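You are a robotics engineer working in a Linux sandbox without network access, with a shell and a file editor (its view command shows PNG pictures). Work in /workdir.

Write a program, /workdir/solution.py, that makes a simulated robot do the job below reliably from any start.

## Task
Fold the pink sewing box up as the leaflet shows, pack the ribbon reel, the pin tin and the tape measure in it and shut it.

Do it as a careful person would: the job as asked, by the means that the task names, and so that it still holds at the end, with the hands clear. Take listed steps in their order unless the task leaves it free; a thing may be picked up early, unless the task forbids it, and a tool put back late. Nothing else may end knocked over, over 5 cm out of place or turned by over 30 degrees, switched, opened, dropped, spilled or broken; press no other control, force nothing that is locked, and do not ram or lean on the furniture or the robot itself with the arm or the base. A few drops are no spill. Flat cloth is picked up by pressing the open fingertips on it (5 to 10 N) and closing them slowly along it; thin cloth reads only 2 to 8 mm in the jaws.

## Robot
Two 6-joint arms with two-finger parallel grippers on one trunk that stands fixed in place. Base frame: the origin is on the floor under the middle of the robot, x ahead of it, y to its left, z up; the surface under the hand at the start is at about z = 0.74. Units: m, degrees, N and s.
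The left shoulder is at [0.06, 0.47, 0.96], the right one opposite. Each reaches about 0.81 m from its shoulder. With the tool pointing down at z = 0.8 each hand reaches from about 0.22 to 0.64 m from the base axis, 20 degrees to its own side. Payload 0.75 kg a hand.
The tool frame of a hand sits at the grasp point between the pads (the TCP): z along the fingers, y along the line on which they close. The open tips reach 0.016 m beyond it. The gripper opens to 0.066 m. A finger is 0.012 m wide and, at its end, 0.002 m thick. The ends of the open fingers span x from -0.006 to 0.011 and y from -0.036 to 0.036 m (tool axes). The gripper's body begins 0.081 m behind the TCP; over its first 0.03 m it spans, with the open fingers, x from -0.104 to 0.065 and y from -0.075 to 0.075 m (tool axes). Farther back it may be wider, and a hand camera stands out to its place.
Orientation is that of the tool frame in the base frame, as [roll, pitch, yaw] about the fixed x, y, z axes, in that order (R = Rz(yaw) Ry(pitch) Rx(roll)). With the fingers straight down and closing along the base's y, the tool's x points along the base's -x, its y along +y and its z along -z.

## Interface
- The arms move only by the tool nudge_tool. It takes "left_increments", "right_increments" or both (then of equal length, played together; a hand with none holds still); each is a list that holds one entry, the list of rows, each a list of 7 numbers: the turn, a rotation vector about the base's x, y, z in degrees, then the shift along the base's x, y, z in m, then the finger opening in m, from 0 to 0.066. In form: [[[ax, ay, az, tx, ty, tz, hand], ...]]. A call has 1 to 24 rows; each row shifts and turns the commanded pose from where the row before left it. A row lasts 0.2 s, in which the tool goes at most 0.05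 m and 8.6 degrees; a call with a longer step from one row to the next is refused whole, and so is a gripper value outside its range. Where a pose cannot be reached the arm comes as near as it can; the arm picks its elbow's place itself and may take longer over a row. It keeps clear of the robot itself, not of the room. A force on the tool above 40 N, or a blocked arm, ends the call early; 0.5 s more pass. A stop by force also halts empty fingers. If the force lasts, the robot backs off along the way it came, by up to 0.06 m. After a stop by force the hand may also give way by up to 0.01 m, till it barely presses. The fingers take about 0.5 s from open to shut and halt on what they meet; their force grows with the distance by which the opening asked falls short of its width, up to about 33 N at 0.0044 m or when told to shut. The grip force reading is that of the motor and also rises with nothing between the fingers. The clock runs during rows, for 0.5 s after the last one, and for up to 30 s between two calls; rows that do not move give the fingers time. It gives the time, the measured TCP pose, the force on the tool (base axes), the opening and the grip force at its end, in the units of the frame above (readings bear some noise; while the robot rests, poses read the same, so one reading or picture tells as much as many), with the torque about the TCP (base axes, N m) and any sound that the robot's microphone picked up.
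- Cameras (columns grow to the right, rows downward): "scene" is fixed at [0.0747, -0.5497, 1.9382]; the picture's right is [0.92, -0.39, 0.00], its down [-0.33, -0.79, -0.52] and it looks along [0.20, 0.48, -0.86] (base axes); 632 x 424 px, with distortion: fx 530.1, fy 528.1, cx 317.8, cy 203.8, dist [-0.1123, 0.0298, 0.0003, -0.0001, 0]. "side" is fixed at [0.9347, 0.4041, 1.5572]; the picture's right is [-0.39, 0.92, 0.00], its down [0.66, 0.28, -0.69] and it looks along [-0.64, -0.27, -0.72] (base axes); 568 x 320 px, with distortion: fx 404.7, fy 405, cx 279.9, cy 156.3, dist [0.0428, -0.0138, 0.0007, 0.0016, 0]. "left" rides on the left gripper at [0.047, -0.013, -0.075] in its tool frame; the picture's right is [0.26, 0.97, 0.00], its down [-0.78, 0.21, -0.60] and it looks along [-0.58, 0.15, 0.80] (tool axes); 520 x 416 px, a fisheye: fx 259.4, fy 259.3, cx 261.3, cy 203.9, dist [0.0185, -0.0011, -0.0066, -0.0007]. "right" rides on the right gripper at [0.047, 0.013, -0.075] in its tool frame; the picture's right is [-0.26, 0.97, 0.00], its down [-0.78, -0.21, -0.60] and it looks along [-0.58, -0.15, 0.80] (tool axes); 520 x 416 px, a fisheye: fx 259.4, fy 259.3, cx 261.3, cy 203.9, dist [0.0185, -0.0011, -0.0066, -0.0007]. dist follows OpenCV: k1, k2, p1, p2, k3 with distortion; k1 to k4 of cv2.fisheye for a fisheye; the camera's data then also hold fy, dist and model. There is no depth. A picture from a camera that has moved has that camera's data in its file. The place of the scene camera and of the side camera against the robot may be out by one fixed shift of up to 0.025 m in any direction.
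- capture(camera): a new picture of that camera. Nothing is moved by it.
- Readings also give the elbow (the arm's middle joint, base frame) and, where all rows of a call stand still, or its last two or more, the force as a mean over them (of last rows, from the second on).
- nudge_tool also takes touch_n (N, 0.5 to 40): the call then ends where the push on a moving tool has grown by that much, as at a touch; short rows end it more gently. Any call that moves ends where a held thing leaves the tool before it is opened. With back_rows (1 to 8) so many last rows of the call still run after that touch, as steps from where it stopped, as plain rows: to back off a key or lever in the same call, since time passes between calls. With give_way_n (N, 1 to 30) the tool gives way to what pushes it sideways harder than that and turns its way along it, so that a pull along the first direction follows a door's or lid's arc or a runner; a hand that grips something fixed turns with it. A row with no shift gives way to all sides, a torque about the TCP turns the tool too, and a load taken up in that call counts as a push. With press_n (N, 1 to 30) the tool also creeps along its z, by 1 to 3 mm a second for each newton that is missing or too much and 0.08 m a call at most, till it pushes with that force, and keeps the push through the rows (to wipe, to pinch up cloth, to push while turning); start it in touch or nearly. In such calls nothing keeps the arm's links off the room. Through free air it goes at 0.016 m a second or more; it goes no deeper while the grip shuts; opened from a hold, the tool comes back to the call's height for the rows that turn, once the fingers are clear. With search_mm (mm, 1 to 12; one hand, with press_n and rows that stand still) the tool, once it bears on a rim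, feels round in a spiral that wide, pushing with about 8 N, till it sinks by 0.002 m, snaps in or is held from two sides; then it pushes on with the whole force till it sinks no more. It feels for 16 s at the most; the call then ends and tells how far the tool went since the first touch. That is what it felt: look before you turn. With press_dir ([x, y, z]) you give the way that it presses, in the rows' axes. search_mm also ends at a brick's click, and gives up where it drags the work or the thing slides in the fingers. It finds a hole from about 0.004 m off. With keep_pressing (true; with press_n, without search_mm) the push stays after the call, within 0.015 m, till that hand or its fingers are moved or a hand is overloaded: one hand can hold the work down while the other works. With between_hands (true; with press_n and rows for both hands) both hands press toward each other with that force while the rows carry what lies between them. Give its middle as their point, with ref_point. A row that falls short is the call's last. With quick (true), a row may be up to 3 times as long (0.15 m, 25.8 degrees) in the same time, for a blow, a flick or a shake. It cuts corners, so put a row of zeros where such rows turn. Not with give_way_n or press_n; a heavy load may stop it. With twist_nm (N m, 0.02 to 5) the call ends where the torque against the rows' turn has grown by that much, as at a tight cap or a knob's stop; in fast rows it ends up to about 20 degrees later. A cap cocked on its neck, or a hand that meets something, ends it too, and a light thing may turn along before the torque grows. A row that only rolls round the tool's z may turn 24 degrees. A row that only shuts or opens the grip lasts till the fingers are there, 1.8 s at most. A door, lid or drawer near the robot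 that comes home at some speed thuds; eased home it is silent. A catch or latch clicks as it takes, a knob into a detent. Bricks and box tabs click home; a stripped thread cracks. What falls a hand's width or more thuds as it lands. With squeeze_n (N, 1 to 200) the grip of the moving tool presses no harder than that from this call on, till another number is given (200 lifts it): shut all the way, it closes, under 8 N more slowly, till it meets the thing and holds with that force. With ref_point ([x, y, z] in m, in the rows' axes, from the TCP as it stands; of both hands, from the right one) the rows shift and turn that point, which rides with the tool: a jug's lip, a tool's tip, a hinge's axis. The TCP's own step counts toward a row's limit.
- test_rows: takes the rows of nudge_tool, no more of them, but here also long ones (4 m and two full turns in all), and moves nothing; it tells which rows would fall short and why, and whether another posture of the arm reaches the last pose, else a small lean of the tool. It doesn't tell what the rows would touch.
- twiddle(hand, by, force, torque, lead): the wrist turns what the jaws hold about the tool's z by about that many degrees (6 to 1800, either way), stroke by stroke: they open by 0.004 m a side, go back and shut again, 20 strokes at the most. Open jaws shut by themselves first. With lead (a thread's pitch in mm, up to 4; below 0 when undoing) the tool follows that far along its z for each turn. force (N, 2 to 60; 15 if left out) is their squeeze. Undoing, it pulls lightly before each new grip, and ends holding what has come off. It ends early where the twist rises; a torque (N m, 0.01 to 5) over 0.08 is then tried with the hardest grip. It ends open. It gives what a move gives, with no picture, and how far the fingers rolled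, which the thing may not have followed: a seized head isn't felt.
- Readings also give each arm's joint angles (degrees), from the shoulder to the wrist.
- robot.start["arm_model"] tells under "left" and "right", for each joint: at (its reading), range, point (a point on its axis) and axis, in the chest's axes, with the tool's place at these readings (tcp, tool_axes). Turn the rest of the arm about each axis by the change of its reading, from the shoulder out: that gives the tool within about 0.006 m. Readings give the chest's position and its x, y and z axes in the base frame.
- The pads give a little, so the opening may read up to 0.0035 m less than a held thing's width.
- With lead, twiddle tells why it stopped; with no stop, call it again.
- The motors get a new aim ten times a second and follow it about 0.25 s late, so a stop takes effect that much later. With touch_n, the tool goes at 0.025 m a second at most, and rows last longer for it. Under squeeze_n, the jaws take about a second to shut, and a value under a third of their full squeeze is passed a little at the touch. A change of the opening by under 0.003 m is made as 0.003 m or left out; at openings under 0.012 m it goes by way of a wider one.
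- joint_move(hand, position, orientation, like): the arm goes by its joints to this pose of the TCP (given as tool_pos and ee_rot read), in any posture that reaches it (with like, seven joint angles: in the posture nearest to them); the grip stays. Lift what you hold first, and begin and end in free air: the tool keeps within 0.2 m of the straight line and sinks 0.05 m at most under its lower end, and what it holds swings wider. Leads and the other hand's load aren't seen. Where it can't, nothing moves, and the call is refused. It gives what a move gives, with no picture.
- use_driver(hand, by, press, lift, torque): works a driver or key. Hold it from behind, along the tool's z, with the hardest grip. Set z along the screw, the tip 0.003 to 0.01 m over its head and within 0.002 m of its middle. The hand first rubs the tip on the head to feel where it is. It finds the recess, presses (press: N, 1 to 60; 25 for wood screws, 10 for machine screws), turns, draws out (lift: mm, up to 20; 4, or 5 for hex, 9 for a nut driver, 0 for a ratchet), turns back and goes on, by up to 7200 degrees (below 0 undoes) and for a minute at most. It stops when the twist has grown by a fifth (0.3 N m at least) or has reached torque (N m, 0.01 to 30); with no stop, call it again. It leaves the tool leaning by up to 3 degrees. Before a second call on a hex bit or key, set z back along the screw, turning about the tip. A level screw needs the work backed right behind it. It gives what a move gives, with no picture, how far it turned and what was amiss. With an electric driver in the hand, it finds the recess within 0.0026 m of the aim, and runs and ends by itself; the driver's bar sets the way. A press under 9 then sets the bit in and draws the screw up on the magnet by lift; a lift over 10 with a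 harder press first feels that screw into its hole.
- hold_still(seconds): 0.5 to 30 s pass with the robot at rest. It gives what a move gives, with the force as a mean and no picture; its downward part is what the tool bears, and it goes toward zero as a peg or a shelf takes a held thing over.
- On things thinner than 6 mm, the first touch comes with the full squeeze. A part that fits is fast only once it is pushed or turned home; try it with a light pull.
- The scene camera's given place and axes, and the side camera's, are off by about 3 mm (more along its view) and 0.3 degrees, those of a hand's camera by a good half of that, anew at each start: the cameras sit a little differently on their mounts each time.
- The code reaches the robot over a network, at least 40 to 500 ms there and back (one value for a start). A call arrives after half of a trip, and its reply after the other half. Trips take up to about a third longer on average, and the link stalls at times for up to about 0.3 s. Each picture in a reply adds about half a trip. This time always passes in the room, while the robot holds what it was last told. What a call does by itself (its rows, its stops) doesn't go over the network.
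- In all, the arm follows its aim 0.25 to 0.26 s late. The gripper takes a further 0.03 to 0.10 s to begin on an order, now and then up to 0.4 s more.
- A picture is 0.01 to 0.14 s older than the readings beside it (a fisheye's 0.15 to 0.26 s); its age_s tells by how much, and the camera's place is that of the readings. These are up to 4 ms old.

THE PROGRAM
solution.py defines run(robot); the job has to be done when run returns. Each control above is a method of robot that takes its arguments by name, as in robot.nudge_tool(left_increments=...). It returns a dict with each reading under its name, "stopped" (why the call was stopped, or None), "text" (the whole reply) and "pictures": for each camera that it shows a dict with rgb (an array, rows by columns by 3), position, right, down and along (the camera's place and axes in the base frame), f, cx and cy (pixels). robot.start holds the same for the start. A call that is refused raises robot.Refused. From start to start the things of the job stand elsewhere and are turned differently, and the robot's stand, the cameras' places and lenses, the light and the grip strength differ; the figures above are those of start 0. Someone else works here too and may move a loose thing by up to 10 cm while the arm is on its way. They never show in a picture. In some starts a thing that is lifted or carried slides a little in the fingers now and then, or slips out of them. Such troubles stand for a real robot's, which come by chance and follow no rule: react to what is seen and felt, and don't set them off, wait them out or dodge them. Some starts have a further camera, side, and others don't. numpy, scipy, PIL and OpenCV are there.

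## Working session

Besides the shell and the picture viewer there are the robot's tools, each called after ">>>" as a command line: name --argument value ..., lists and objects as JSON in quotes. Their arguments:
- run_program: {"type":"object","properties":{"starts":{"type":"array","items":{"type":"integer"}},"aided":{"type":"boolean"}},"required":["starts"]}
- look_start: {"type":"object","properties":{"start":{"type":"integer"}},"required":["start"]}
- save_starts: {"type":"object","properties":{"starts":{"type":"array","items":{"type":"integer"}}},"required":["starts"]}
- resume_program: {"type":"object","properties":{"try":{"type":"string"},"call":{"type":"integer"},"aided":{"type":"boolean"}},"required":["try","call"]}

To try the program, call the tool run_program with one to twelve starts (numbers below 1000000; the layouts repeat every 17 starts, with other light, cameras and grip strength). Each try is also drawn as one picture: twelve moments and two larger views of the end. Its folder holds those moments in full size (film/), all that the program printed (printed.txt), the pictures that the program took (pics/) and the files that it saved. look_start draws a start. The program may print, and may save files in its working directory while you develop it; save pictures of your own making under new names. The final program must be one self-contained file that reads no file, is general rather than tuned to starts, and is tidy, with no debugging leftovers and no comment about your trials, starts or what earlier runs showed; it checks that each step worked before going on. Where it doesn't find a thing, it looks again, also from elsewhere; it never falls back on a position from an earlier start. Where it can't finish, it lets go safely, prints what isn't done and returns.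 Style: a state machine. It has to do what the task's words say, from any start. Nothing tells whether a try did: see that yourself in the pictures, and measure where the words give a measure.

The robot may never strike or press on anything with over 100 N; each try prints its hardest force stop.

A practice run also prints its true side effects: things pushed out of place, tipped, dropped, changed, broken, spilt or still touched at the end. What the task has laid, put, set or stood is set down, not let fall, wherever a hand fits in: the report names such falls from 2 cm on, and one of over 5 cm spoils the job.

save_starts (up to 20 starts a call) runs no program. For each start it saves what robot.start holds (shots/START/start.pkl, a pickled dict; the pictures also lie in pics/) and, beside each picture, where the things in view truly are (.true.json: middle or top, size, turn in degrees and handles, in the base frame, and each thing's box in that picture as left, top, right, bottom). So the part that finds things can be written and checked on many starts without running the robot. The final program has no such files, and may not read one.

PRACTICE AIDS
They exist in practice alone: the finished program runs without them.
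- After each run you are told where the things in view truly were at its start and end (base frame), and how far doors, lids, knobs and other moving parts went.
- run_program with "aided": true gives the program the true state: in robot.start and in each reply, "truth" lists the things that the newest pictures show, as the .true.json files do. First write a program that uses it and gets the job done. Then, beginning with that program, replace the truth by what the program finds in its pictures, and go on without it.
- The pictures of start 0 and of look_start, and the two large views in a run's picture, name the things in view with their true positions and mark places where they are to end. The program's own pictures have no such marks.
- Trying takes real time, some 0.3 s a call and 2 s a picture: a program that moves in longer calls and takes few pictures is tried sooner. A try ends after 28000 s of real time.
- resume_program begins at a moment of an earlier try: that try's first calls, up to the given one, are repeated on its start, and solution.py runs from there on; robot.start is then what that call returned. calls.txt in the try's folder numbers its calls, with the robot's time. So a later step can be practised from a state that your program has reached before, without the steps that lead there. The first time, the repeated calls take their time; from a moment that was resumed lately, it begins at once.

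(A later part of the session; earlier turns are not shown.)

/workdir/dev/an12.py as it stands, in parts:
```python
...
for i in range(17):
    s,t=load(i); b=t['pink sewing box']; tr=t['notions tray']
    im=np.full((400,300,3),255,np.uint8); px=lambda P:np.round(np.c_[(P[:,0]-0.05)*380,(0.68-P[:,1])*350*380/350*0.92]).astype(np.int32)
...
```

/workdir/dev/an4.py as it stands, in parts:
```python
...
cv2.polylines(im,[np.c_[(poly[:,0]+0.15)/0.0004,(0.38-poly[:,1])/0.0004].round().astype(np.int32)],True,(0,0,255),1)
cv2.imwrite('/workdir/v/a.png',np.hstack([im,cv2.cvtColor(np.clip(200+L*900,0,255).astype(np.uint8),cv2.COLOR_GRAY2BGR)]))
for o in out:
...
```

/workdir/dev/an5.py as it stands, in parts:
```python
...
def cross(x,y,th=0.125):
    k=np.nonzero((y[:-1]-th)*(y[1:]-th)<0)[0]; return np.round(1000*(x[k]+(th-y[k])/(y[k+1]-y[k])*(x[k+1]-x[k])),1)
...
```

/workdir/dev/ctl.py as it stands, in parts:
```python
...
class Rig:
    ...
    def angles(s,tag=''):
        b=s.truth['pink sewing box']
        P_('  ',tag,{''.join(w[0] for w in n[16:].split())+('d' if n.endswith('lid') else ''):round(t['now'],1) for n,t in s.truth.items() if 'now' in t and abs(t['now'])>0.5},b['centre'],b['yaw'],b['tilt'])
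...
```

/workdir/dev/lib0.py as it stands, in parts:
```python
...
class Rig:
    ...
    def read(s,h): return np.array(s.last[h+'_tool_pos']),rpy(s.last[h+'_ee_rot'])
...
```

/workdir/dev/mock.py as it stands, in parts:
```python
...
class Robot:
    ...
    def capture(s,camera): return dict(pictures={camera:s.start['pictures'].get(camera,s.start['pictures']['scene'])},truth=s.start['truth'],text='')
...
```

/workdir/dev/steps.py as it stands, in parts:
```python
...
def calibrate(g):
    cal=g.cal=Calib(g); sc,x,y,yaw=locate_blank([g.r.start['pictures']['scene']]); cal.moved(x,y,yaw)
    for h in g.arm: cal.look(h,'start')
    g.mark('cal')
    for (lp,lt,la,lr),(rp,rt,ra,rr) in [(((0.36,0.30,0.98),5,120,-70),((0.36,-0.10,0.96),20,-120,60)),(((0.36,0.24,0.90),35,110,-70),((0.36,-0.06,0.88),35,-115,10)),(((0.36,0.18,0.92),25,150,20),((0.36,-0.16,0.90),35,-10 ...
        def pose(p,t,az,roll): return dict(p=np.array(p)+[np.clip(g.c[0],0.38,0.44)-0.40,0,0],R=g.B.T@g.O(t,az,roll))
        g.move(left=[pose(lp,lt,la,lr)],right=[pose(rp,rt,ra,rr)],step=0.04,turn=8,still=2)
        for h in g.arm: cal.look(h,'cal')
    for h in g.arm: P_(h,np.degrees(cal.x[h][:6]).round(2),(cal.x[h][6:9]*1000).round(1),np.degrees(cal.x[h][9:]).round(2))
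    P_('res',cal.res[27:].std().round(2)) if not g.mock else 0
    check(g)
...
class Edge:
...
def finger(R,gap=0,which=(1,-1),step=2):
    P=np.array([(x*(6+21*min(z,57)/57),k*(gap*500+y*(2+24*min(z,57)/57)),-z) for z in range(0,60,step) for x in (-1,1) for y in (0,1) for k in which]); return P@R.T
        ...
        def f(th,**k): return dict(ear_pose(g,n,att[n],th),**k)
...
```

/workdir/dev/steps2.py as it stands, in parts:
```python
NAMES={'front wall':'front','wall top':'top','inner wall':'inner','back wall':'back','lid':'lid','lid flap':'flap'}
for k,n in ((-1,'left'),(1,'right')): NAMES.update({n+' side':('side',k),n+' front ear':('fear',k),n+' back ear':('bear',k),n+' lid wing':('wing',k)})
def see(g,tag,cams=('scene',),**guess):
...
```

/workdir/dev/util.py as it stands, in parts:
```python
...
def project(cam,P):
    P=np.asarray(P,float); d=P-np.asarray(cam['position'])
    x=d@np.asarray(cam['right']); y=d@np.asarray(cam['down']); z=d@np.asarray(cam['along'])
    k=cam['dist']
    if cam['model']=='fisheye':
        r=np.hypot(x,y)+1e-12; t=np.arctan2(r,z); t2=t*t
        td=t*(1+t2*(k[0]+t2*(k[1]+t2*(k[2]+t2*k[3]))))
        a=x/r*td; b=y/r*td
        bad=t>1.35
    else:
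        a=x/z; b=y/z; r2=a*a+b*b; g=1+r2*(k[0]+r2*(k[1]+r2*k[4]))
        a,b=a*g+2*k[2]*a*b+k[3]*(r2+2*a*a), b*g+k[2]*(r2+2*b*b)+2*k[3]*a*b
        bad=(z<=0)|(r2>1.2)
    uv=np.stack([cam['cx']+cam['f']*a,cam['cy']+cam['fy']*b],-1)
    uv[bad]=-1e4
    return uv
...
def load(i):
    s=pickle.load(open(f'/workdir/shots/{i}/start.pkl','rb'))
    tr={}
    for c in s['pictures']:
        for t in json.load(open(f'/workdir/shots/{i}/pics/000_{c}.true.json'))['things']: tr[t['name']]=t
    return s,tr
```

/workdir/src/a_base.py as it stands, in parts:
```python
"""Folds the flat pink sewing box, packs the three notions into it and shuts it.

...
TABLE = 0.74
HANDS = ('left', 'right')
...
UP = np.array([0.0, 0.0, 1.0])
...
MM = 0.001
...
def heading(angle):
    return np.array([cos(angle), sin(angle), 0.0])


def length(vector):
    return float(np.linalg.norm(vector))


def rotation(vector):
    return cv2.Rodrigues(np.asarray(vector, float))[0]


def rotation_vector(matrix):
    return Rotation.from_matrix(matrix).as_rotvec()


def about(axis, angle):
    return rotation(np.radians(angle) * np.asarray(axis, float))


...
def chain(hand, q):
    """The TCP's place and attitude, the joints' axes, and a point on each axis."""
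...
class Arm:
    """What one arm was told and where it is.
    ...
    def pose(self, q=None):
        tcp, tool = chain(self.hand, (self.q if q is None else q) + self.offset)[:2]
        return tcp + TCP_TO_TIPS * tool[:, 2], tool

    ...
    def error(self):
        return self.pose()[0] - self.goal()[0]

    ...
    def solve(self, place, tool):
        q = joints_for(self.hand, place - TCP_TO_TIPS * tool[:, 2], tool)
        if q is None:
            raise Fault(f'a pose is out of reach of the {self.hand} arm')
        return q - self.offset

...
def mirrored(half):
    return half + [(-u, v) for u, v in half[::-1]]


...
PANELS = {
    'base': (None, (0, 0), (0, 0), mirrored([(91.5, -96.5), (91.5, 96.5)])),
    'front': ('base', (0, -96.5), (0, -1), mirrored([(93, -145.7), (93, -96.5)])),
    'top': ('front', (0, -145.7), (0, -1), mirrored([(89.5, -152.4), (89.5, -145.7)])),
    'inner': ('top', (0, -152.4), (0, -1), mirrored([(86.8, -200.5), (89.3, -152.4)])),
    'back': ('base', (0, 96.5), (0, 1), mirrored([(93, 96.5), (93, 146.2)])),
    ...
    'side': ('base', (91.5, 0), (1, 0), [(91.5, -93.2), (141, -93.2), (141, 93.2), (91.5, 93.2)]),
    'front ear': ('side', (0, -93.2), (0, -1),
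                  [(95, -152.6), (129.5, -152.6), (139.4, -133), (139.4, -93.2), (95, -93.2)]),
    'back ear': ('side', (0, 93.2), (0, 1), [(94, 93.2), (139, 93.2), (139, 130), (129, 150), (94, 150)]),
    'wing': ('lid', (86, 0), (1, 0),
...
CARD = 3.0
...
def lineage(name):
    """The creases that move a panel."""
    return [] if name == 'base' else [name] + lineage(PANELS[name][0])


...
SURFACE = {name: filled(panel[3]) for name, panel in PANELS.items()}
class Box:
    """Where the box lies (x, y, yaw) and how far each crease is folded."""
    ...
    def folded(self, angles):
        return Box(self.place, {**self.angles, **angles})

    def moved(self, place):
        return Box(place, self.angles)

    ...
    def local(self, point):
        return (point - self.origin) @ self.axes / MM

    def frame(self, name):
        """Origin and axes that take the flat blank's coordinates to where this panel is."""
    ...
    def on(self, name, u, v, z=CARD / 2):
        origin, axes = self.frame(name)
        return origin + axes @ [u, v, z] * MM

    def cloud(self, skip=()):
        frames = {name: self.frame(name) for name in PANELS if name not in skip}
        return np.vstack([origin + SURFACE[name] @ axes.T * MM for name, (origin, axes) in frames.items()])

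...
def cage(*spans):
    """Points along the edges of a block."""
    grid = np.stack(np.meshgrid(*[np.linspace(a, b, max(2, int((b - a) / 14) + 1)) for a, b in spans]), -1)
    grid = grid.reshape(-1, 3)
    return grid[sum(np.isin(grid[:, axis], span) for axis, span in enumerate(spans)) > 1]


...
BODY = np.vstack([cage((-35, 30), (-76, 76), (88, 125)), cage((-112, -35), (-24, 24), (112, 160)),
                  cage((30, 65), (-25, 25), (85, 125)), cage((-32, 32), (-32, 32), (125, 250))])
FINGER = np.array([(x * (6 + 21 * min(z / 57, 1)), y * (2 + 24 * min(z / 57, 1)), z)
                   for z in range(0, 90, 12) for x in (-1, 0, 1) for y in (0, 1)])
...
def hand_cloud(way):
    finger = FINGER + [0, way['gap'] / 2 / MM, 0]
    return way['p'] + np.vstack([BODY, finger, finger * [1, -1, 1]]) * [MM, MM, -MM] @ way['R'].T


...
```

```bash
cd /workdir/src
cat > b_sight.py <<'E'
# ---------------------------------------------------------------- pictures

TABLE_TINT = np.array([0.07, -0.14])


def sample(image, pixels):
    return cv2.remap(image, pixels.astype(np.float32), None, cv2.INTER_LINEAR)


class View:
    """A picture, its camera's pose, and how far that pose may be out (m, rad)."""

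    def __init__(self, picture, pose=None, doubt=(0.015, 0.006)):
        self.lens, self.doubt = picture, np.repeat(doubt, 3)
        self.origin, self.axes = pose or self.stated_pose(picture)
        colour = cv2.GaussianBlur(np.asarray(picture['rgb'], np.float32), (0, 0), 0.7) + 3
        tint, table = np.log(colour[..., ::2] / colour[..., 1:2]), TABLE_TINT
        self.light = colour.max(2)
        bright = tint[::4, ::4][(self.light[::4, ::4] > 90) & (self.light[::4, ::4] < 250)]
        for reach in (0.13, 0.07):
            table = np.median([table, *bright[np.linalg.norm(bright - table, axis=1) < reach]], axis=0)
        # Colours are logarithms of ratios to green, with the table top as white.
        self.red, self.blue = (tint[..., k] - np.float32(table[k]) for k in (0, 1))
        self.pink = self.red + self.blue
        self.clear = (cv2.dilate(self.light, np.ones((5, 5))) > 40).astype(np.float32)

    @staticmethod
    def stated_pose(picture):
        left, _, right = np.linalg.svd(np.column_stack([picture[key] for key in ('right', 'down', 'along')]))
        return np.array(picture['position'], float), left @ right

    def project(self, points, error=np.zeros(6)):
        lens, k = self.lens, self.lens['dist']
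        x, y, z = np.moveaxis((points - self.origin - error[:3]) @ rotation(error[3:]) @ self.axes, -1, 0)
        radius = np.hypot(x, y) + 1e-12
        angle = np.arctan2(radius, z)
        if lens['model'] == 'fisheye':
            scale = angle * np.polyval([*k[3::-1], 1], np.minimum(angle, 1.3) ** 2) / radius
            x, y = x * scale, y * scale
        else:
            scale = np.tan(np.minimum(angle, 1.3)) / radius
            x, y = x * scale, y * scale
            square = np.minimum(x * x + y * y, 1.2)
            scale = np.polyval([k[4], k[1], k[0], 1], square)
            x, y = (x * scale + 2 * k[2] * x * y + k[3] * (square + 2 * x * x),
                    y * scale + 2 * k[3] * x * y + k[2] * (square + 2 * y * y))
        return np.stack([lens['cx'] + lens['f'] * x, lens['cy'] + lens['fy'] * y], -1)

    def hide(self, arm, own):
        """Marks what an arm covers; of the arm that bears the camera, only the fingers are in view."""
        place, tool = arm.pose()
        body, *fingers = np.split(hand_cloud(dict(p=place, R=tool, gap=arm.gap)), [len(BODY), -len(FINGER)])
        parts = [finger[k:k + 18] for finger in fingers for k in range(0, len(FINGER) - 6, 12)]
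        if not own:
            shoulder, elbow, wrist = chain(arm.hand, arm.q + arm.offset)[3][1:4]
            joints = np.vstack([np.linspace(shoulder, elbow, 10), np.linspace(elbow, wrist, 10)])
            parts += [body] + [joint + cage(*[(-26, 26)] * 3) * MM for joint in joints]
        for part in parts:
            if ((part - self.origin) @ self.axes[:, 2]).mean() > 0:
                hull = cv2.convexHull(self.project(part).astype(np.int32))
                cv2.fillConvexPoly(self.clear, hull, 0)
                cv2.polylines(self.clear, [hull], True, 0, 5)

    def from_above(self, image, middle, reach, cell, height):
        """The image laid on a square of the level plane, zero where it is hidden; rows go along y."""
        ticks = np.arange(-round(reach / cell), round(reach / cell) + 1) * cell
        x, y = np.meshgrid(middle[0] + ticks, middle[1] + ticks)
        return sample(np.float32(image) * self.clear, self.project(np.stack([x, y, np.full_like(x, height)], -1)))

    def card(self):
        return np.where((self.pink > 0.22) & (self.blue > 0) & (self.red > 0), 1.0, -1.0) * (self.light > 50)

    def reel(self):
        return np.clip((-self.pink - 0.25) / 0.12, -1, 1) - 2 * (self.red > -0.08) * (self.pink < -0.25)

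    def tin(self):
        return np.clip((np.minimum(self.blue - self.red, 2 * self.blue) - 0.55) / 0.15, -1, 1)

    def tape(self):
        return np.clip((np.minimum(self.red - self.blue, 2 * self.red) - 0.2) / 0.15, -1, 1)

    def tray(self):
        return np.where((self.blue - self.red > 0.14) & (self.pink < 0.25), 1.0, -1.0) + (self.tin() > 0)


def find_shape(score, outline, middle, cell, yaws, margin):
    """Where an outline (mm) best covers a map's positive cells: (share of a full match, x, y, yaw)."""
    outline, ring = np.array(outline) * MM / cell, int(margin * MM / cell)
    half, best = int(np.linalg.norm(outline, axis=1).max()) + ring + 2, (-np.inf,)
    for yaw in yaws:
        shape = np.zeros((2 * half + 1,) * 2, np.uint8)
        cv2.fillPoly(shape, [np.int32(np.round(16 * (outline @ about(UP, yaw)[:2, :2].T + half)))], 1, shift=4)
        kernel = np.float32(2.0 * shape - cv2.dilate(shape, cv2.getStructuringElement(2, (2 * ring + 1,) * 2)))
        match = cv2.filter2D(np.float32(score), -1, kernel, borderType=cv2.BORDER_CONSTANT) / np.abs(kernel).sum()
        spot = (np.array(cv2.minMaxLoc(match)[3]) - len(score) // 2) * cell + middle[:2]
        best = max(best, (float(match.max()), *spot, yaw))
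    return best


def find_box(views, box, reach, swing):
    """A coarse search round the box's place for where it covers the pink: (share of a full match, box)."""
    middles = np.array([box.on(name, *SURFACE[name].mean(0)) for name in PANELS])
    solid = np.array([box.local(point) for point in box.cloud()[::12]]) * MM
    grid = np.mgrid[-0.2:0.2:0.02, -0.26:0.43:0.02, 0:1].reshape(3, -1).T
    apart = cKDTree(solid[:, :2]).query(grid[:, :2])[0] - (middles[:, 2].max() - TABLE) / 2
    points = np.vstack([solid, grid[(apart > 0.015) & (apart < 0.05)]])
    signs = np.where(np.arange(len(points)) < len(solid), 1, -1)
    maps, place = [np.float32(view.card()) * view.clear for view in views], box.place
    for cell, notch in ((0.03, 10), (0.008, 2.5), (0.003, 1)):
        ticks = np.arange(-round(reach / cell), round(reach / cell) + 1) * cell
        spots = np.array([(place[0] + x, place[1] + y, TABLE) for x in ticks for y in ticks])
        best = (-np.inf,)
        for yaw in place[2] + np.arange(-round(swing / notch), round(swing / notch) + 1) * notch:
            world = spots[:, None] + points @ about(UP, yaw).T
            votes = np.clip(sum(sample(image, view.project(world)) for image, view in zip(maps, views)), -1, 1)
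            match = votes @ signs / len(signs)
            best = max(best, (match.max(), *spots[match.argmax(), :2], yaw))
        place, reach, swing = best[1:], cell, notch
    return best[0], box.moved(place)


def rims(name, spacing=8):
    """Points along a panel's outline, each as (point, outward normal, the crease that it lies on or None)."""
    corners, found = np.array([(*corner, CARD / 2) for corner in PANELS[name][3]]), []
    creases = [other for other, panel in PANELS.items() if name in (other, panel[0]) and panel[0]]
    for a, b in zip(corners, np.roll(corners, -1, 0)):
        span = length(b - a)
        crease = [c for c in creases if all(abs((end[:2] - PANELS[c][1]) @ PANELS[c][2]) < 1 for end in (a, b))]
        for s in np.linspace(4, span - 4, int(span / spacing)):
            found.append((a + s * (b - a) / span, np.cross(b - a, UP) / span, crease[0] if crease else None))
    return found


class Outline:
    """The panels' edges, and the fit of the box to the edges in pictures."""

    def __init__(self):
        table = [(name, *rim) for name in PANELS for rim in rims(name)]
        self.points, self.normals = (np.array([row[k] for row in table]) for k in (1, 2))
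        self.creases = [row[3] for row in table]
        self.of = {name: np.array([row[0] == name for row in table]) for name in PANELS}
        self.moved_by = {name: np.array([name in lineage(row[0]) for row in table]) for name in PANELS}
        self.bounds = {name: np.unique(np.c_[self.normals, -(self.points * self.normals).sum(1)][own].round(2), axis=0)
                       for name, own in self.of.items()}

    def seen_from(self, box, eye):
        """The edges' points and normals, which of them the eye sees, and which have card behind them."""
        frames = {name: box.frame(name) for name in PANELS}
        points, normals, faces = (np.zeros_like(self.points) for _ in range(3))
        for name, (origin, axes) in frames.items():
            own = self.of[name]
            faces[own] = axes[:, 2] * np.sign((eye - origin) @ axes[:, 2])
            points[own] = origin + (self.points[own] @ axes.T + CARD / 2 * faces[own]) * MM
            normals[own] = self.normals[own] @ axes.T
        along = np.cross(normals, faces)
        outward = np.cross(points - eye, along)
        outward /= np.linalg.norm(outward, axis=1)[:, None]
        outward *= np.sign((outward * normals).sum(1))[:, None]
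        seen = np.array([crease is None or abs(box.angles[crease]) > 30 for crease in self.creases])
        backed = np.zeros_like(seen)
        for name, (origin, axes) in frames.items():
            start = (eye - origin) @ axes / MM
            rays = (np.stack([points - 0.002 * outward, points + 0.005 * outward]) - eye) @ axes / MM
            depth = (CARD / 2 - start[2]) / (rays[..., 2] + 1e-9)
            hits = start + depth[..., None] * rays
            inside = ((hits @ self.bounds[name][:, :3].T + self.bounds[name][:, 3]).max(-1) < 1.5) & (depth > 0)
            seen &= ~(inside[0] & (depth[0] < 1) & ~self.of[name])
            backed |= inside[1] & ~self.of[name]
        return points, along, outward, seen, backed

    def levers(self, box, points, free):
        """How each point moves with the box's x, y and yaw and with each free crease."""
        moves = [np.broadcast_to(axis, points.shape) for axis in np.eye(3)[:2]]
        moves.append(np.radians(np.cross(UP, points - box.origin)))
        for name in free:
            _, at, way, _ = PANELS[name]
            axis = box.frame(name)[1] @ [way[1], -way[0], 0]
            moves.append(np.radians(np.cross(axis, points - box.on(name, *at))) * self.moved_by[name][:, None])
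        return np.stack(moves, 1)

    def match(self, box, free, view, error, spread):
        """For the edges in view: their numbers, how their pixels move with the unknowns, and their misses."""
        points, along, outward, seen, backed = self.seen_from(box, view.origin + error[:3])
        pixels = view.project(points, error)
        seen = np.flatnonzero(seen & (sample(view.clear, pixels[None])[0] > 0.5))
        if len(seen) == 0:
            return seen, np.zeros((0, len(spread))), np.zeros(0)
        levers, points, pixels = self.levers(box, points, free)[seen], points[seen], pixels[seen]
        slope = np.stack([view.project(points + 1e-4 * axis, error) - pixels for axis in np.eye(3)], 2) / 1e-4
        across = np.einsum('nij,nj->ni', slope, along[seen])[:, ::-1] * [1, -1]
        across /= np.linalg.norm(across, axis=1)[:, None] + 1e-9
        across *= np.sign(np.einsum('ni,nij,nj->n', across, slope, outward[seen]))[:, None]
        gain = np.einsum('ni,nij->nj', across, slope)
        jacobian = np.c_[np.einsum('nkj,nj->nk', levers, gain), -gain, np.cross(gain, points - view.origin)]
        window = np.minimum(np.sqrt(jacobian ** 2 @ spread ** 2 + 1.5), 25)[:, None]
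        reach = int(2.5 * window.max()) + 4
        steps = np.arange(-2 * reach, 2 * reach + 1) / 2
        lines = pixels[:, None] + steps[:, None] * across[:, None]
        pink, light, clear = (sample(image, lines) for image in (view.pink, view.light, view.clear))
        inner, outer, steps = pink[:, :-10], pink[:, 10:], steps[5:-5]
        fade = pink[:, 3:-7] - pink[:, 7:-3]
        shade = np.abs(np.log((light[:, 3:-7] + 1) / (light[:, 7:-3] + 1)))
        edge = np.where(backed[seen, None], np.maximum(fade, 0.6 * shade * (np.abs(fade) < 0.1) * (outer > 0.2)),
                        fade * (outer < 0.2))
        edge *= (inner > 0.22) * (light[:, :-10] > 45) * clear[:, :-10] * clear[:, 10:]
        peak = (edge > 0.06) & (edge >= np.roll(edge, 1, 1)) & (edge >= np.roll(edge, -1, 1))
        merit = peak * np.minimum(edge, 0.2) * np.exp(-0.5 * (steps / window) ** 2)
        top, rows = merit.argmax(1), np.arange(len(seen))
        weight = np.maximum(edge - 0.6 * edge[rows, top][:, None], 0) * (np.abs(steps - steps[top][:, None]) < 2)
        miss = weight @ steps / (weight.sum(1) + 1e-9)
        return seen, jacobian, np.where(merit[rows, top] > 0.005, miss, np.inf)

    def fit(self, views, guess, free, doubt):
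        """Bends and moves the guess onto the pictures. free gives creases, and doubt the place, a leeway."""
        size = 3 + len(free)
        leeway = np.concatenate([doubt, list(free.values()), *[view.doubt for view in views]])
        change = np.zeros(len(leeway))
        for looseness in (1, 1, 0.7, 0.5, 0.35, 0.2, 0.1, 0.05, 0, 0):
            box = Box(guess.place + change[:3], guess.angles).folded(
                {name: guess.angles[name] + turn for name, turn in zip(free, change[3:])})
            normal, pull = np.diag(leeway ** -2.0), -change * leeway ** -2.0
            in_view, found = np.zeros((2, len(self.points)))
            for number, view in enumerate(views):
                own = np.r_[:size, size + 6 * number:size + 6 * number + 6]
                seen, jacobian, miss = self.match(box, free, view, change[own[size:]], looseness * leeway[own])
                in_view[seen] += 1
                found[seen] += np.abs(miss) < 2
                jacobian, miss = jacobian[np.isfinite(miss)], miss[np.isfinite(miss)]
                scale = 1 + 0.3 * looseness ** 2 * jacobian ** 2 @ leeway[own] ** 2
                weighted = jacobian.T / (1 + miss ** 2 / scale) / 4
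                normal[np.ix_(own, own)] += weighted @ jacobian
                pull[own] += weighted @ miss
            change += np.linalg.solve(normal, pull)
        return Fit(box, change[size:], normal[size:, size:], in_view, found, self.moved_by)


class Fit:
    """A fitted box, the cameras' errors with their weight, and how many edges were in view and were found."""

    def __init__(self, box, errors, weight, in_view, found, moved_by):
        self.box, self.errors, self.weight = box, errors, weight
        self.found, self.share = found.sum(), found.sum() / max(in_view.sum(), 1)
        self.merit = found.sum() - 0.3 * in_view.sum()
        self.support = {name: found[own].sum() / max(in_view[own].sum(), 8) for name, own in moved_by.items()}


class Cameras:
    """Takes views, and learns from views of the flat blank how joints and cameras differ from their readings."""

    PRIOR = np.array([*np.radians([0.4, 0.8, 0.8, 2, 2, 3]), *[0.0017] * 3, *[0.003] * 3])

    def __init__(self, rig):
        self.rig, self.outline = rig, Outline()
        self.fixed = {name: None for name in rig.robot.start['pictures'] if name not in HANDS}
        self.errors = {hand: np.zeros(12) for hand in HANDS}
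        self.mounts, self.sightings = {}, []

    def hand_pose(self, hand, q, error):
        tcp, tool = chain(hand, q + error[:6])[:2]
        return tcp + tool @ (self.mounts[hand][0] + error[6:9]), tool @ rotation(error[9:]) @ self.mounts[hand][1]

    def view(self, name):
        picture = self.rig.robot.capture(camera=name)['pictures'][name]
        if name in HANDS:
            q = self.rig.arms[name].q
            (tcp, tool), (origin, axes) = chain(name, q)[:2], View.stated_pose(picture)
            self.mounts[name] = (tool.T @ (origin - tcp), tool.T @ axes)
            known = sum(sighting[0] == name for sighting in self.sightings) >= 4
            view = View(picture, self.hand_pose(name, q, self.errors[name]), (0.002, 0.006) if known else (0.01, 0.04))
        else:
            view = View(picture, self.fixed[name], (0.002, 0.0005)) if self.fixed[name] else View(picture)
        for hand, arm in self.rig.arms.items():
            view.hide(arm, hand == name)
        return view

    def locate(self, view, blank):
        """Where the camera is, judged by the blank alone, and how well that is known; None if it isn't."""
        fit = self.outline.fit([view], blank, {}, (1e-6, 1e-6, 1e-4))
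        if fit.found < 35 or fit.share < 0.4:
            return None
        return view.origin + fit.errors[:3], rotation(fit.errors[3:]) @ view.axes, fit.weight

    def sight(self, hand, blank):
        """Adds one view of the blank to the calibration of a hand. Gives the blank as it is now known."""
        view = self.view(hand)
        view.doubt = np.repeat((0.02, 0.06), 3)
        located = self.locate(view, blank)
        if not located:
            return blank
        scatter = np.linalg.inv(located[2]) + np.diag(np.repeat((0.0008, 0.002), 3) ** 2)
        self.sightings.append((hand, self.rig.arms[hand].q, blank.local(located[0]), blank.axes.T @ located[1],
                               np.linalg.cholesky(np.linalg.inv(scatter)).T))

        def misfit(values):
            errors, box = dict(zip(HANDS, values[:24].reshape(2, 12))), Box(values[24:])
            misses = [error / self.PRIOR for error in errors.values()]
            for name, q, origin, axes, weight in self.sightings:
                place, attitude = self.hand_pose(name, q, errors[name])
                misses.append(weight @ np.r_[(box.local(place) - origin) * MM @ box.axes.T,
                                             rotation_vector(attitude @ (box.axes @ axes).T)])
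            return np.concatenate(misses)

        values = least_squares(misfit, np.concatenate([*self.errors.values(), blank.place]),
                               x_scale=[0.01] * 26 + [1], loss='soft_l1', f_scale=3).x
        self.errors = dict(zip(HANDS, values[:24].reshape(2, 12)))
        for name, arm in self.rig.arms.items():
            arm.offset = self.errors[name][:6]
        return Box(values[24:])

    def settle_fixed(self, blank):
        for name in self.fixed:
            self.fixed[name] = None
            located = self.locate(self.view(name), blank)
            self.fixed[name] = located and located[:2]


E
cat > /workdir/dev/vt.py <<'E'
import pickle,glob,time,sys,numpy as np,cv2
np.set_printoptions(precision=1,suppress=True,linewidth=220)
exec(open('/workdir/src/a_base.py').read()+open('/workdir/src/b_sight.py').read())
NAMES={'front wall':'front','wall top':'top','inner wall':'inner','back wall':'back','lid':'lid','lid flap':'flap'}
for k,n in ((-1,'left'),(1,'right')): NAMES.update({n+' side':('side',k),n+' front ear':('front ear',k),n+' back ear':('back ear',k),n+' lid wing':('wing',k)})
def short(n): return n[:2] if isinstance(n,str) else n[0][0]+'-+'[n[1]>0]
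def true_box(tr):
    b=tr['pink sewing box']; return Box((*b['centre'][:2],b['yaw']),{NAMES[n[16:]]:t['now'] for n,t in tr.items() if n[16:] in NAMES})
OL=Outline()
def draw(view,box,err=np.zeros(6),k=2,size=(560,440),text=''):
    im=(255*(view.lens['rgb']/255.)**0.8*(0.5+0.5*view.clear[...,None])).astype(np.uint8)
    pts=OL.seen_from(box,view.origin)[0]; seen,J,miss=OL.match(box,{},view,err,np.zeros(9)); px=view.project(pts,err)[seen]
    if view.lens['model']=='fisheye': k=size[0]/520; c=np.array([260,size[1]/k/2])
    else: c=view.project(box.at(0,70,20))
    M=np.array([[k,0,size[0]/2-k*c[0]],[0,k,size[1]/2-k*c[1]]]); im=cv2.warpAffine(im,M,size,flags=cv2.INTER_CUBIC)
    for p,m in zip(px,miss): cv2.circle(im,tuple(np.round(16*(M@[*p,1])).astype(int).tolist()),20,(0,255,0) if abs(m)<2 else (255,0,0),-1,cv2.LINE_AA,4)
    cv2.putText(im,text,(4,size[1]-8),0,0.5,(255,255,0),1); return im
def sheet(ims,n=3):
    ims=list(ims)
    while len(ims)%n: ims.append(ims[0]*0)
    cv2.imwrite('/workdir/v/a.png',np.vstack([np.hstack(ims[i:i+n]) for i in range(0,len(ims),n)])[...,::-1])
E
cat > /tmp/t.py <<'E'
exec(open('/workdir/dev/vt.py').read())
sys.path.insert(0,'/workdir/dev'); import util
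ims=[]
for r,groups in (('030',[(7,8,9),(11,12),(13,14)]),('035',[(8,9)])):
    d=glob.glob(f'/workdir/runs/{r}*')[0]; log=pickle.load(open(d+'/log.pkl','rb')); S=pickle.load(open(d+'/states.pkl','rb'))
    for g in groups:
        tr=dict(S[min(S)]['truth'])
        for l in log[:g[-1]+1]: tr.update({t['name']:t for t in l['truth']})
        tb=true_box(tr); views=[]
        for i in g:
            l=log[i]; arms={h:Arm(h,l['last']) for h in HANDS}
            for h in HANDS: arms[h].offset=l['off'][h]
            h=l['cam']
            if h in HANDS:
                q=arms[h].q; tcp,tool=chain(h,q)[:2]; o,C=View.stated_pose(l['pic']); t2,T2=chain(h,q+l['off'][h])[:2]
                v=View(l['pic'],(t2+T2@tool.T@(o-tcp),T2@tool.T@C),(0.002,0.006))
            else: v=View(l['pic'])
            for k,a in arms.items(): v.hide(a,k==h)
            views.append(v)
        rng=np.random.default_rng(1); free={n:10 for n in PANELS if abs(tb.angles[n])>5}
        for it in range(3):
            gs=Box(tb.place+rng.normal(size=3)*[.006,.006,2],tb.angles).folded({n:tb.angles[n]+rng.normal()*8 for n in free})
            t=time.time(); f=OL.fit(views,gs,free,(.008,.008,3))
            print(r,g,round(time.time()-t,2),(f.box.place-tb.place)*[1000,1000,1],round(f.share,2),f.found,{short(n):(round(f.box.angles[n]-tb.angles[n]),round(f.support[n]*10)) for n in free})
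        ims+=[draw(v,f.box,f.errors[6*i:6*i+6]) for i,v in enumerate(views)]
sheet(ims)
E
python3 /tmp/t.py
```

```text
030 (7, 8, 9) 0.14 [-0.7 -3.6 -0.5] 0.89 607.0 {'fr': (-3, 8), 'to': (5, 7), 's+': (1, 9), 'f+': (-1, 6), 'b+': (1, 10), 's-': (0, 9), 'f-': (-1, 9), 'b-': (0, 10)}
030 (7, 8, 9) 0.13 [-0.6 -4.3 -0.5] 0.89 608.0 {'fr': (-2, 8), 'to': (2, 8), 's+': (1, 9), 'f+': (-1, 6), 'b+': (1, 10), 's-': (0, 9), 'f-': (-1, 9), 'b-': (-1, 10)}
030 (7, 8, 9) 0.13 [-0.4 -3.4 -0.6] 0.9 611.0 {'fr': (-2, 8), 'to': (2, 8), 's+': (1, 9), 'f+': (0, 6), 'b+': (1, 10), 's-': (1, 9), 'f-': (-1, 9), 'b-': (-1, 10)}
030 (11, 12) 0.1 [ 0.8 -3.1 -0.5] 0.89 411.0 {'fr': (-3, 9), 'to': (6, 8), 'in': (0, 7), 's+': (0, 9), 'f+': (3, 6), 'b+': (0, 9), 's-': (-1, 9), 'f-': (1, 10), 'b-': (-1, 10)}
030 (11, 12) 0.11 [ 1.3 -0.4 -0.5] 0.85 385.0 {'fr': (1, 5), 'to': (8, 5), 'in': (4, 3), 's+': (-1, 9), 'f+': (-2, 8), 'b+': (-1, 9), 's-': (-1, 9), 'f-': (2, 9), 'b-': (-2, 10)}
030 (11, 12) 0.1 [-1.  -4.9 -0.6] 0.89 408.0 {'fr': (-1, 8), 'to': (3, 8), 'in': (1, 7), 's+': (0, 9), 'f+': (4, 6), 'b+': (-1, 10), 's-': (0, 9), 'f-': (2, 10), 'b-': (-2, 9)}
030 (13, 14) 0.1 [-1.9 -2.5 -0.5] 0.89 453.0 {'fr': (-5, 8), 'to': (5, 8), 'in': (0, 8), 's+': (0, 9), 'f+': (8, 6), 'b+': (2, 9), 's-': (1, 9), 'f-': (-1, 8), 'b-': (0, 10)}
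030 (13, 14) 0.11 [-2.4 -3.6 -0.5] 0.87 443.0 {'fr': (0, 8), 'to': (2, 8), 'in': (-2, 8), 's+': (0, 9), 'f+': (0, 8), 'b+': (1, 9), 's-': (1, 8), 'f-': (10, 5), 'b-': (-1, 10)}
030 (13, 14) 0.11 [-3.2 -4.1 -0.5] 0.86 442.0 {'fr': (-2, 8), 'to': (1, 8), 'in': (0, 8), 's+': (1, 8), 'f+': (0, 8), 'b+': (19, 5), 's-': (1, 9), 'f-': (0, 9), 'b-': (-1, 10)}
035 (8, 9) 0.1 [-10.7  -7.9   2. ] 0.46 124.0 {'fr': (0, 8), 'to': (4, 2), 'in': (0, 0), 'ba': (-12, 1), 'li': (3, 0), 's+': (2, 8), 'f+': (2, 0), 'b+': (5, 8), 's-': (1, 9), 'f-': (-7, 6), 'b-': (3, 10)}
035 (8, 9) 0.11 [-15.5 -18.3   3.9] 0.32 87.0 {'fr': (-2, 8), 'to': (-6, 1), 'in': (-2, 0), 'ba': (-14, 1), 'li': (3, 1), 's+': (13, 3), 'f+': (8, 0), 'b+': (-13, 2), 's-': (2, 6), 'f-': (-12, 4), 'b-': (11, 6)}
035 (8, 9) 0.1 [ 0.7 -5.   0.6] 0.55 137.0 {'fr': (-3, 7), 'to': (-4, 6), 'in': (15, 7), 'ba': (9, 2), 'li': (13, 2), 's+': (1, 9), 'f+': (-13, 0), 'b+': (1, 9), 's-': (-1, 9), 'f-': (-10, 5), 'b-': (1, 6)}
```

View /workdir/v/a.png

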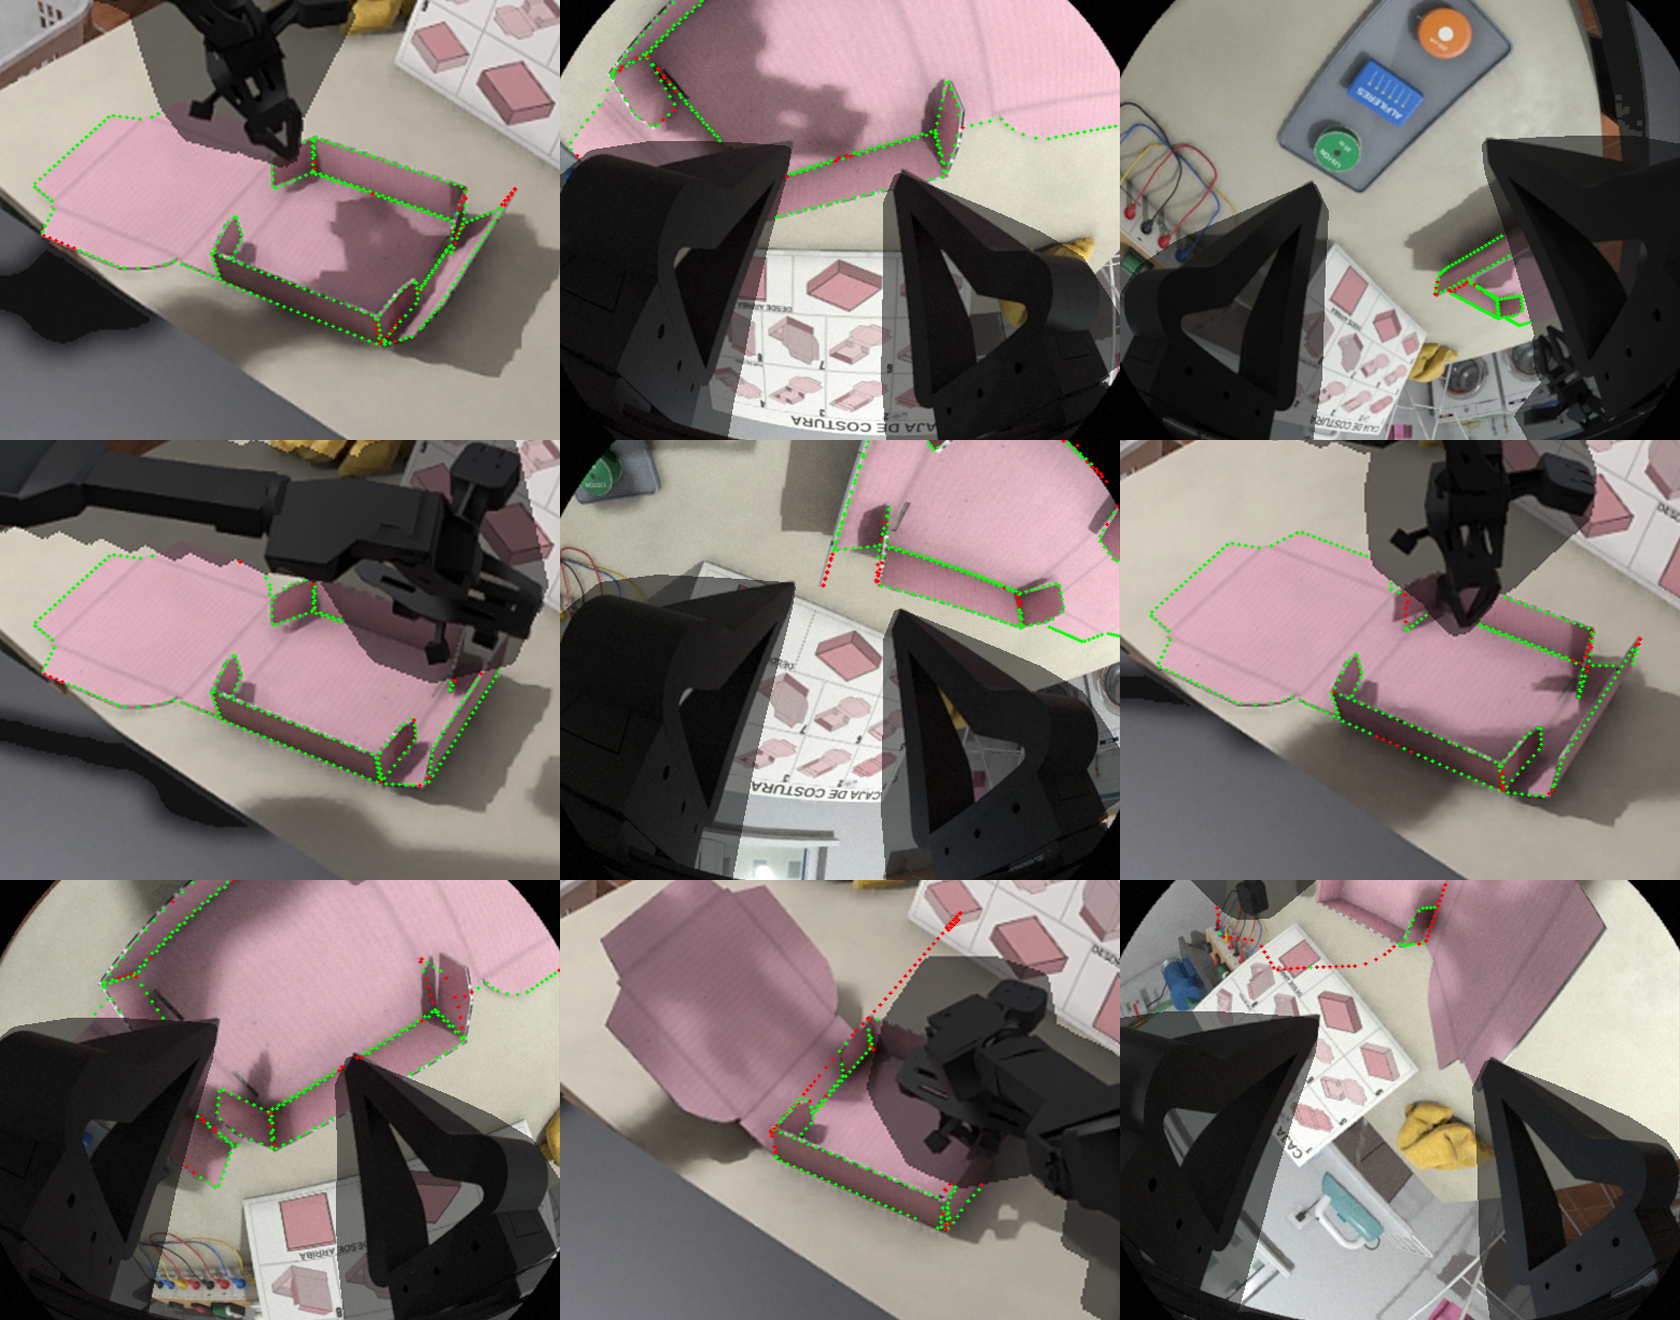

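```bash
cd /workdir/src
python3 - <<'E'
s=open('b_sight.py').read()
s=s.replace("parts = [finger[k:k + 18] for finger in fingers for k in range(0, len(FINGER) - 6, 12)]","parts = [finger[k:k + 12] for finger in fingers for k in range(0, len(FINGER) - 6, 6)]")
open('b_sight.py','w').write(s)
E
cat > /tmp/t.py <<'E'
exec(open('/workdir/dev/vt.py').read())
l=pickle.load(open('/workdir/runs/036_start15/log.pkl','rb'))[0]; v=View(l['pic'])
px=np.array([(299,117),(437,199),(494,47)])
def f(x):
    a=np.array([x[0],x[1],TABLE]); b=np.array([x[2],x[3],TABLE]); n=np.cross(UP,b-a)/length(b-a)
    return (v.project(np.array([a,b,b+x[4]*n+x[5]*UP]))-px).ravel()
print(least_squares(f,[.6,.3,.6,0,.1,.2]).x*1000)
E
python3 /tmp/t.py
```

```text
[ 692.6  275.   635.4 -145.    87.9  330.1]
```

```bash
cd /workdir/src
python3 - <<'E'
s=open('b_sight.py').read()
s=s.replace('''+ (self.tin() > 0)

''','''+ (self.tin() > 0)

    def paper(self):
        return np.clip((self.blue - self.red - 0.065) / 0.04, -1, 1) * (self.pink < 0.16) * (self.light > 90)

''')
open('b_sight.py','w').write(s)
E
cat > /tmp/t.py <<'E'
exec(open('/workdir/dev/vt.py').read())
sys.path.insert(0,'/workdir/dev'); import util
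ims=[]
for i in list(range(17))+list(range(102,119)):
    s,tr=util.load(i); tb=true_box(tr); views=[]
    class R: start=s
    rig=Rig(R); cams=Cameras(rig); ok=[]
    allv=[]
    for n,p in s['pictures'].items():
        v=View(p,None,(0.02,0.06) if n in HANDS else (0.015,0.006))
        for k,a in rig.arms.items(): v.hide(a,k==n)
        allv.append(v)
    t=time.time(); sc,b0=find_box([allv[0]],Box((0.42,0.15,0)),0.24,40); t=time.time()-t
    for n,v in zip(s['pictures'],allv):
        loc=cams.locate(v,tb); ok.append(int(bool(loc)))
        if loc: v.origin,v.axes=loc[:2]
        if loc and v.origin[0]<0.5: views.append(v)
    mid=np.array([tb.place[0]+0.36,0.15]); M=np.clip(sum(v.from_above(v.paper(),mid,0.42,0.005,TABLE) for v in views),-1,1); M[:,:40]=np.minimum(M[:,:40],0)
    L=find_shape(M,[(0,-205),(70,-205),(70,205),(0,205)],mid,0.005,range(-36,37,2),35)
    mid2=np.array([0.45,-0.25]); M2=np.clip(sum(v.from_above(v.tray(),mid2,0.32,0.004,TABLE+0.006) for v in allv[:1]),-1,2)
    T=find_shape(M2,mirrored([(65,-130),(65,130)]),mid2,0.004,range(0,180,4),20); tt=tr['notions tray']
    print(i,round(sc,2),round(t,1),(b0.place-tb.place)*[1000,1000,1],ok,'leaf',round(L[0],2),np.round(np.array(L[1:])*[1000,1000,1]),'tray',round(T[0],2),(np.array(T[1:3])-tt['centre'][:2])*1000,(T[3]-tt['yaw']+90)%180-90)
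    im=cv2.cvtColor(np.uint8(127+127*M),cv2.COLOR_GRAY2RGB); e=[(np.array(L[1:3])+k*0.21*heading(L[3]+90)[:2]-mid)/0.005+84 for k in (1,-1)]; cv2.line(im,*[tuple(map(int,p)) for p in e],(255,0,0)); cv2.putText(im,str(i),(2,12),0,0.4,(255,255,0)); ims.append(im)
sheet(ims,9)
E
python3 /tmp/t.py
```

```text
0 0.79 0.1 [-18.  -8.   0.] [1, 1, 1, 1] leaf 0.27 [1065.  185.   10.] tray 0.34 [3. 2.] 1.0
1 0.87 0.1 [-6.  2.  2.] [1, 1, 1, 1] leaf 0.37 [669. 145.   4.] tray 0.18 [-306.   32.] 79.0
2 0.63 0.1 [-21.  -2.   0.] [1, 1, 1, 1] leaf 0.24 [466. 165. -12.] tray 0.53 [-5.  2.] 1.0
3 0.88 0.1 [-1.   4.  -0.5] [1, 1, 1, 1] leaf 0.49 [742. 110.  10.] tray 0.68 [ 2. -3.] 2.0
4 0.8 0.1 [21. -8.  1.] [1, 1, 1, 1] leaf 0.24 [371. 200.  24.] tray 0.88 [1. 1.] 0.0
5 0.61 0.1 [  6. -24.   1.] [1, 1, 1, 1] leaf 0.29 [645. 175.   0.] tray 0.21 [ 76. -77.] -18.0
6 0.88 0.1 [ -5.  -21.    0.5] [1, 1, 1, 1] leaf 0.24 [547. 250.   0.] tray 0.51 [-5. -2.] -1.0
7 0.67 0.1 [-18.   -4.    0.5] [1, 1, 1, 1] leaf 0.36 [679.  80.  12.] tray 0.67 [-1. -2.] 0.0
8 0.83 0.1 [2. 6. 1.] [1, 1, 1, 1] leaf 0.25 [410. 175.  12.] tray 0.14 [106.   7.] -87.0
9 0.87 0.1 [16. 13.  1.] [1, 1, 1, 1] leaf 0.24 [420. 100.   0.] tray 0.15 [-14. -34.] -42.0
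10 0.88 0.1 [ 10.  -14.   -0.5] [1, 0, 1, 1] leaf 0.39 [693. 150.  -8.] tray 0.77 [ 0. -1.] -1.0
11 0.89 0.1 [16.  -6.   1.5] [1, 1, 1, 1] leaf 0.44 [689. 190.  -8.] tray 0.79 [-1.  1.] 1.0
12 0.46 0.1 [ -4.  -10.    0.5] [1, 1, 1, 1] leaf 0.28 [901. -10. -12.] tray 0.25 [-26.  18.] 7.0
13 0.83 0.1 [1. 5. 0.] [1, 1, 1, 1] leaf 0.25 [655. -65.  30.] tray 0.48 [2. 2.] 1.0
14 0.89 0.1 [-12.  11.   0.] [1, 1, 1, 1] leaf 0.31 [738. 175.   4.] tray 0.72 [ 1. -5.] 0.0
15 0.85 0.1 [  8. -11.   0.] [1, 1, 1, 1] leaf 0.39 [659.  80. -10.] tray 0.86 [1. 2.] 0.0
16 0.63 0.1 [7.  3.  0.5] [1, 0, 1, 1] leaf 0.28 [1160. -115.    6.] tray 0.33 [76. 32.] -89.0
102 0.84 0.1 [17. 14.  0.] [1, 1, 1, 1] leaf 0.33 [605. 130.  12.] tray 0.83 [3. 2.] 1.0
103 0.57 0.1 [ -1. -18.  -1.] [1, 1, 1, 1] leaf 0.33 [834. -25. -28.] tray 0.41 [-2.  0.] -1.0
104 0.85 0.1 [12.  1.  0.] [1, 0, 1, 1] leaf 0.24 [466. 160. -16.] tray 0.71 [-1.  1.] 1.0
105 0.47 0.1 [ 10. -12.   1.] [1, 1, 1, 1] leaf 0.35 [742. 115.  12.] tray 0.86 [2. 1.] 2.0
106 0.79 0.1 [  9. -17.   2.] [1, 1, 1, 1] leaf 0.33 [576.  45.  10.] tray 0.83 [1. 1.] 0.0
107 0.83 0.1 [ -3. -23.   0.] [1, 1, 1, 1] leaf 0.42 [635.  55.   8.] tray 0.8 [-4.  3.] 2.0
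108 0.88 0.1 [-8. -2.  0.] [1, 1, 1, 1] leaf 0.36 [757. 260. -14.] tray 0.76 [-1. -2.] -1.0
109 0.76 0.1 [-0.  2.  0.] [1, 1, 1, 1] leaf 0.28 [704. 210.  12.] tray 0.34 [ 3. -6.] 4.0
110 0.67 0.1 [-16.  -48.   -0.5] [1, 1, 1, 1] leaf 0.41 [675. 125. -14.] tray 0.45 [-2.  7.] -3.0
111 0.87 0.1 [ 2.  11.   1.5] [1, 1, 1, 1] leaf 0.34 [585.  95. -18.] tray 0.31 [-58. -62.] 82.0
112 0.87 0.1 [ -8.  -11.    1.5] [1, 1, 1, 1] leaf 0.29 [793. -45. -36.] tray 0.72 [ 4. -1.] 3.0
113 0.56 0.1 [  7.  -20.    2.5] [1, 1, 1, 1] leaf 0.31 [689. 190.  -8.] tray 0.21 [ 19. -47.] -47.0
114 0.79 0.1 [-6.   7.   1.5] [1, 1, 1, 1] leaf 0.29 [686.  60.  12.] tray 0.84 [-1. -2.] -1.0
115 0.74 0.1 [15.  -1.  -5.5] [1, 1, 1, 1] leaf 0.3 [655. 105.  24.] tray 0.24 [ 46. -58.] 61.0
116 0.89 0.1 [-9. -9.  0.] [1, 1, 1, 1] leaf 0.34 [728. 185.   0.] tray 0.38 [  5. -17.] 12.0
117 0.69 0.1 [11. -2.  0.] [1, 0, 1, 1] leaf 0.24 [774. 285. -24.] tray 0.74 [1. 2.] 0.0
118 0.89 0.1 [-1.  -7.  -0.5] [1, 1, 1, 1] leaf 0.46 [715. 205.   4.] tray 0.48 [0. 0.] -1.0
```

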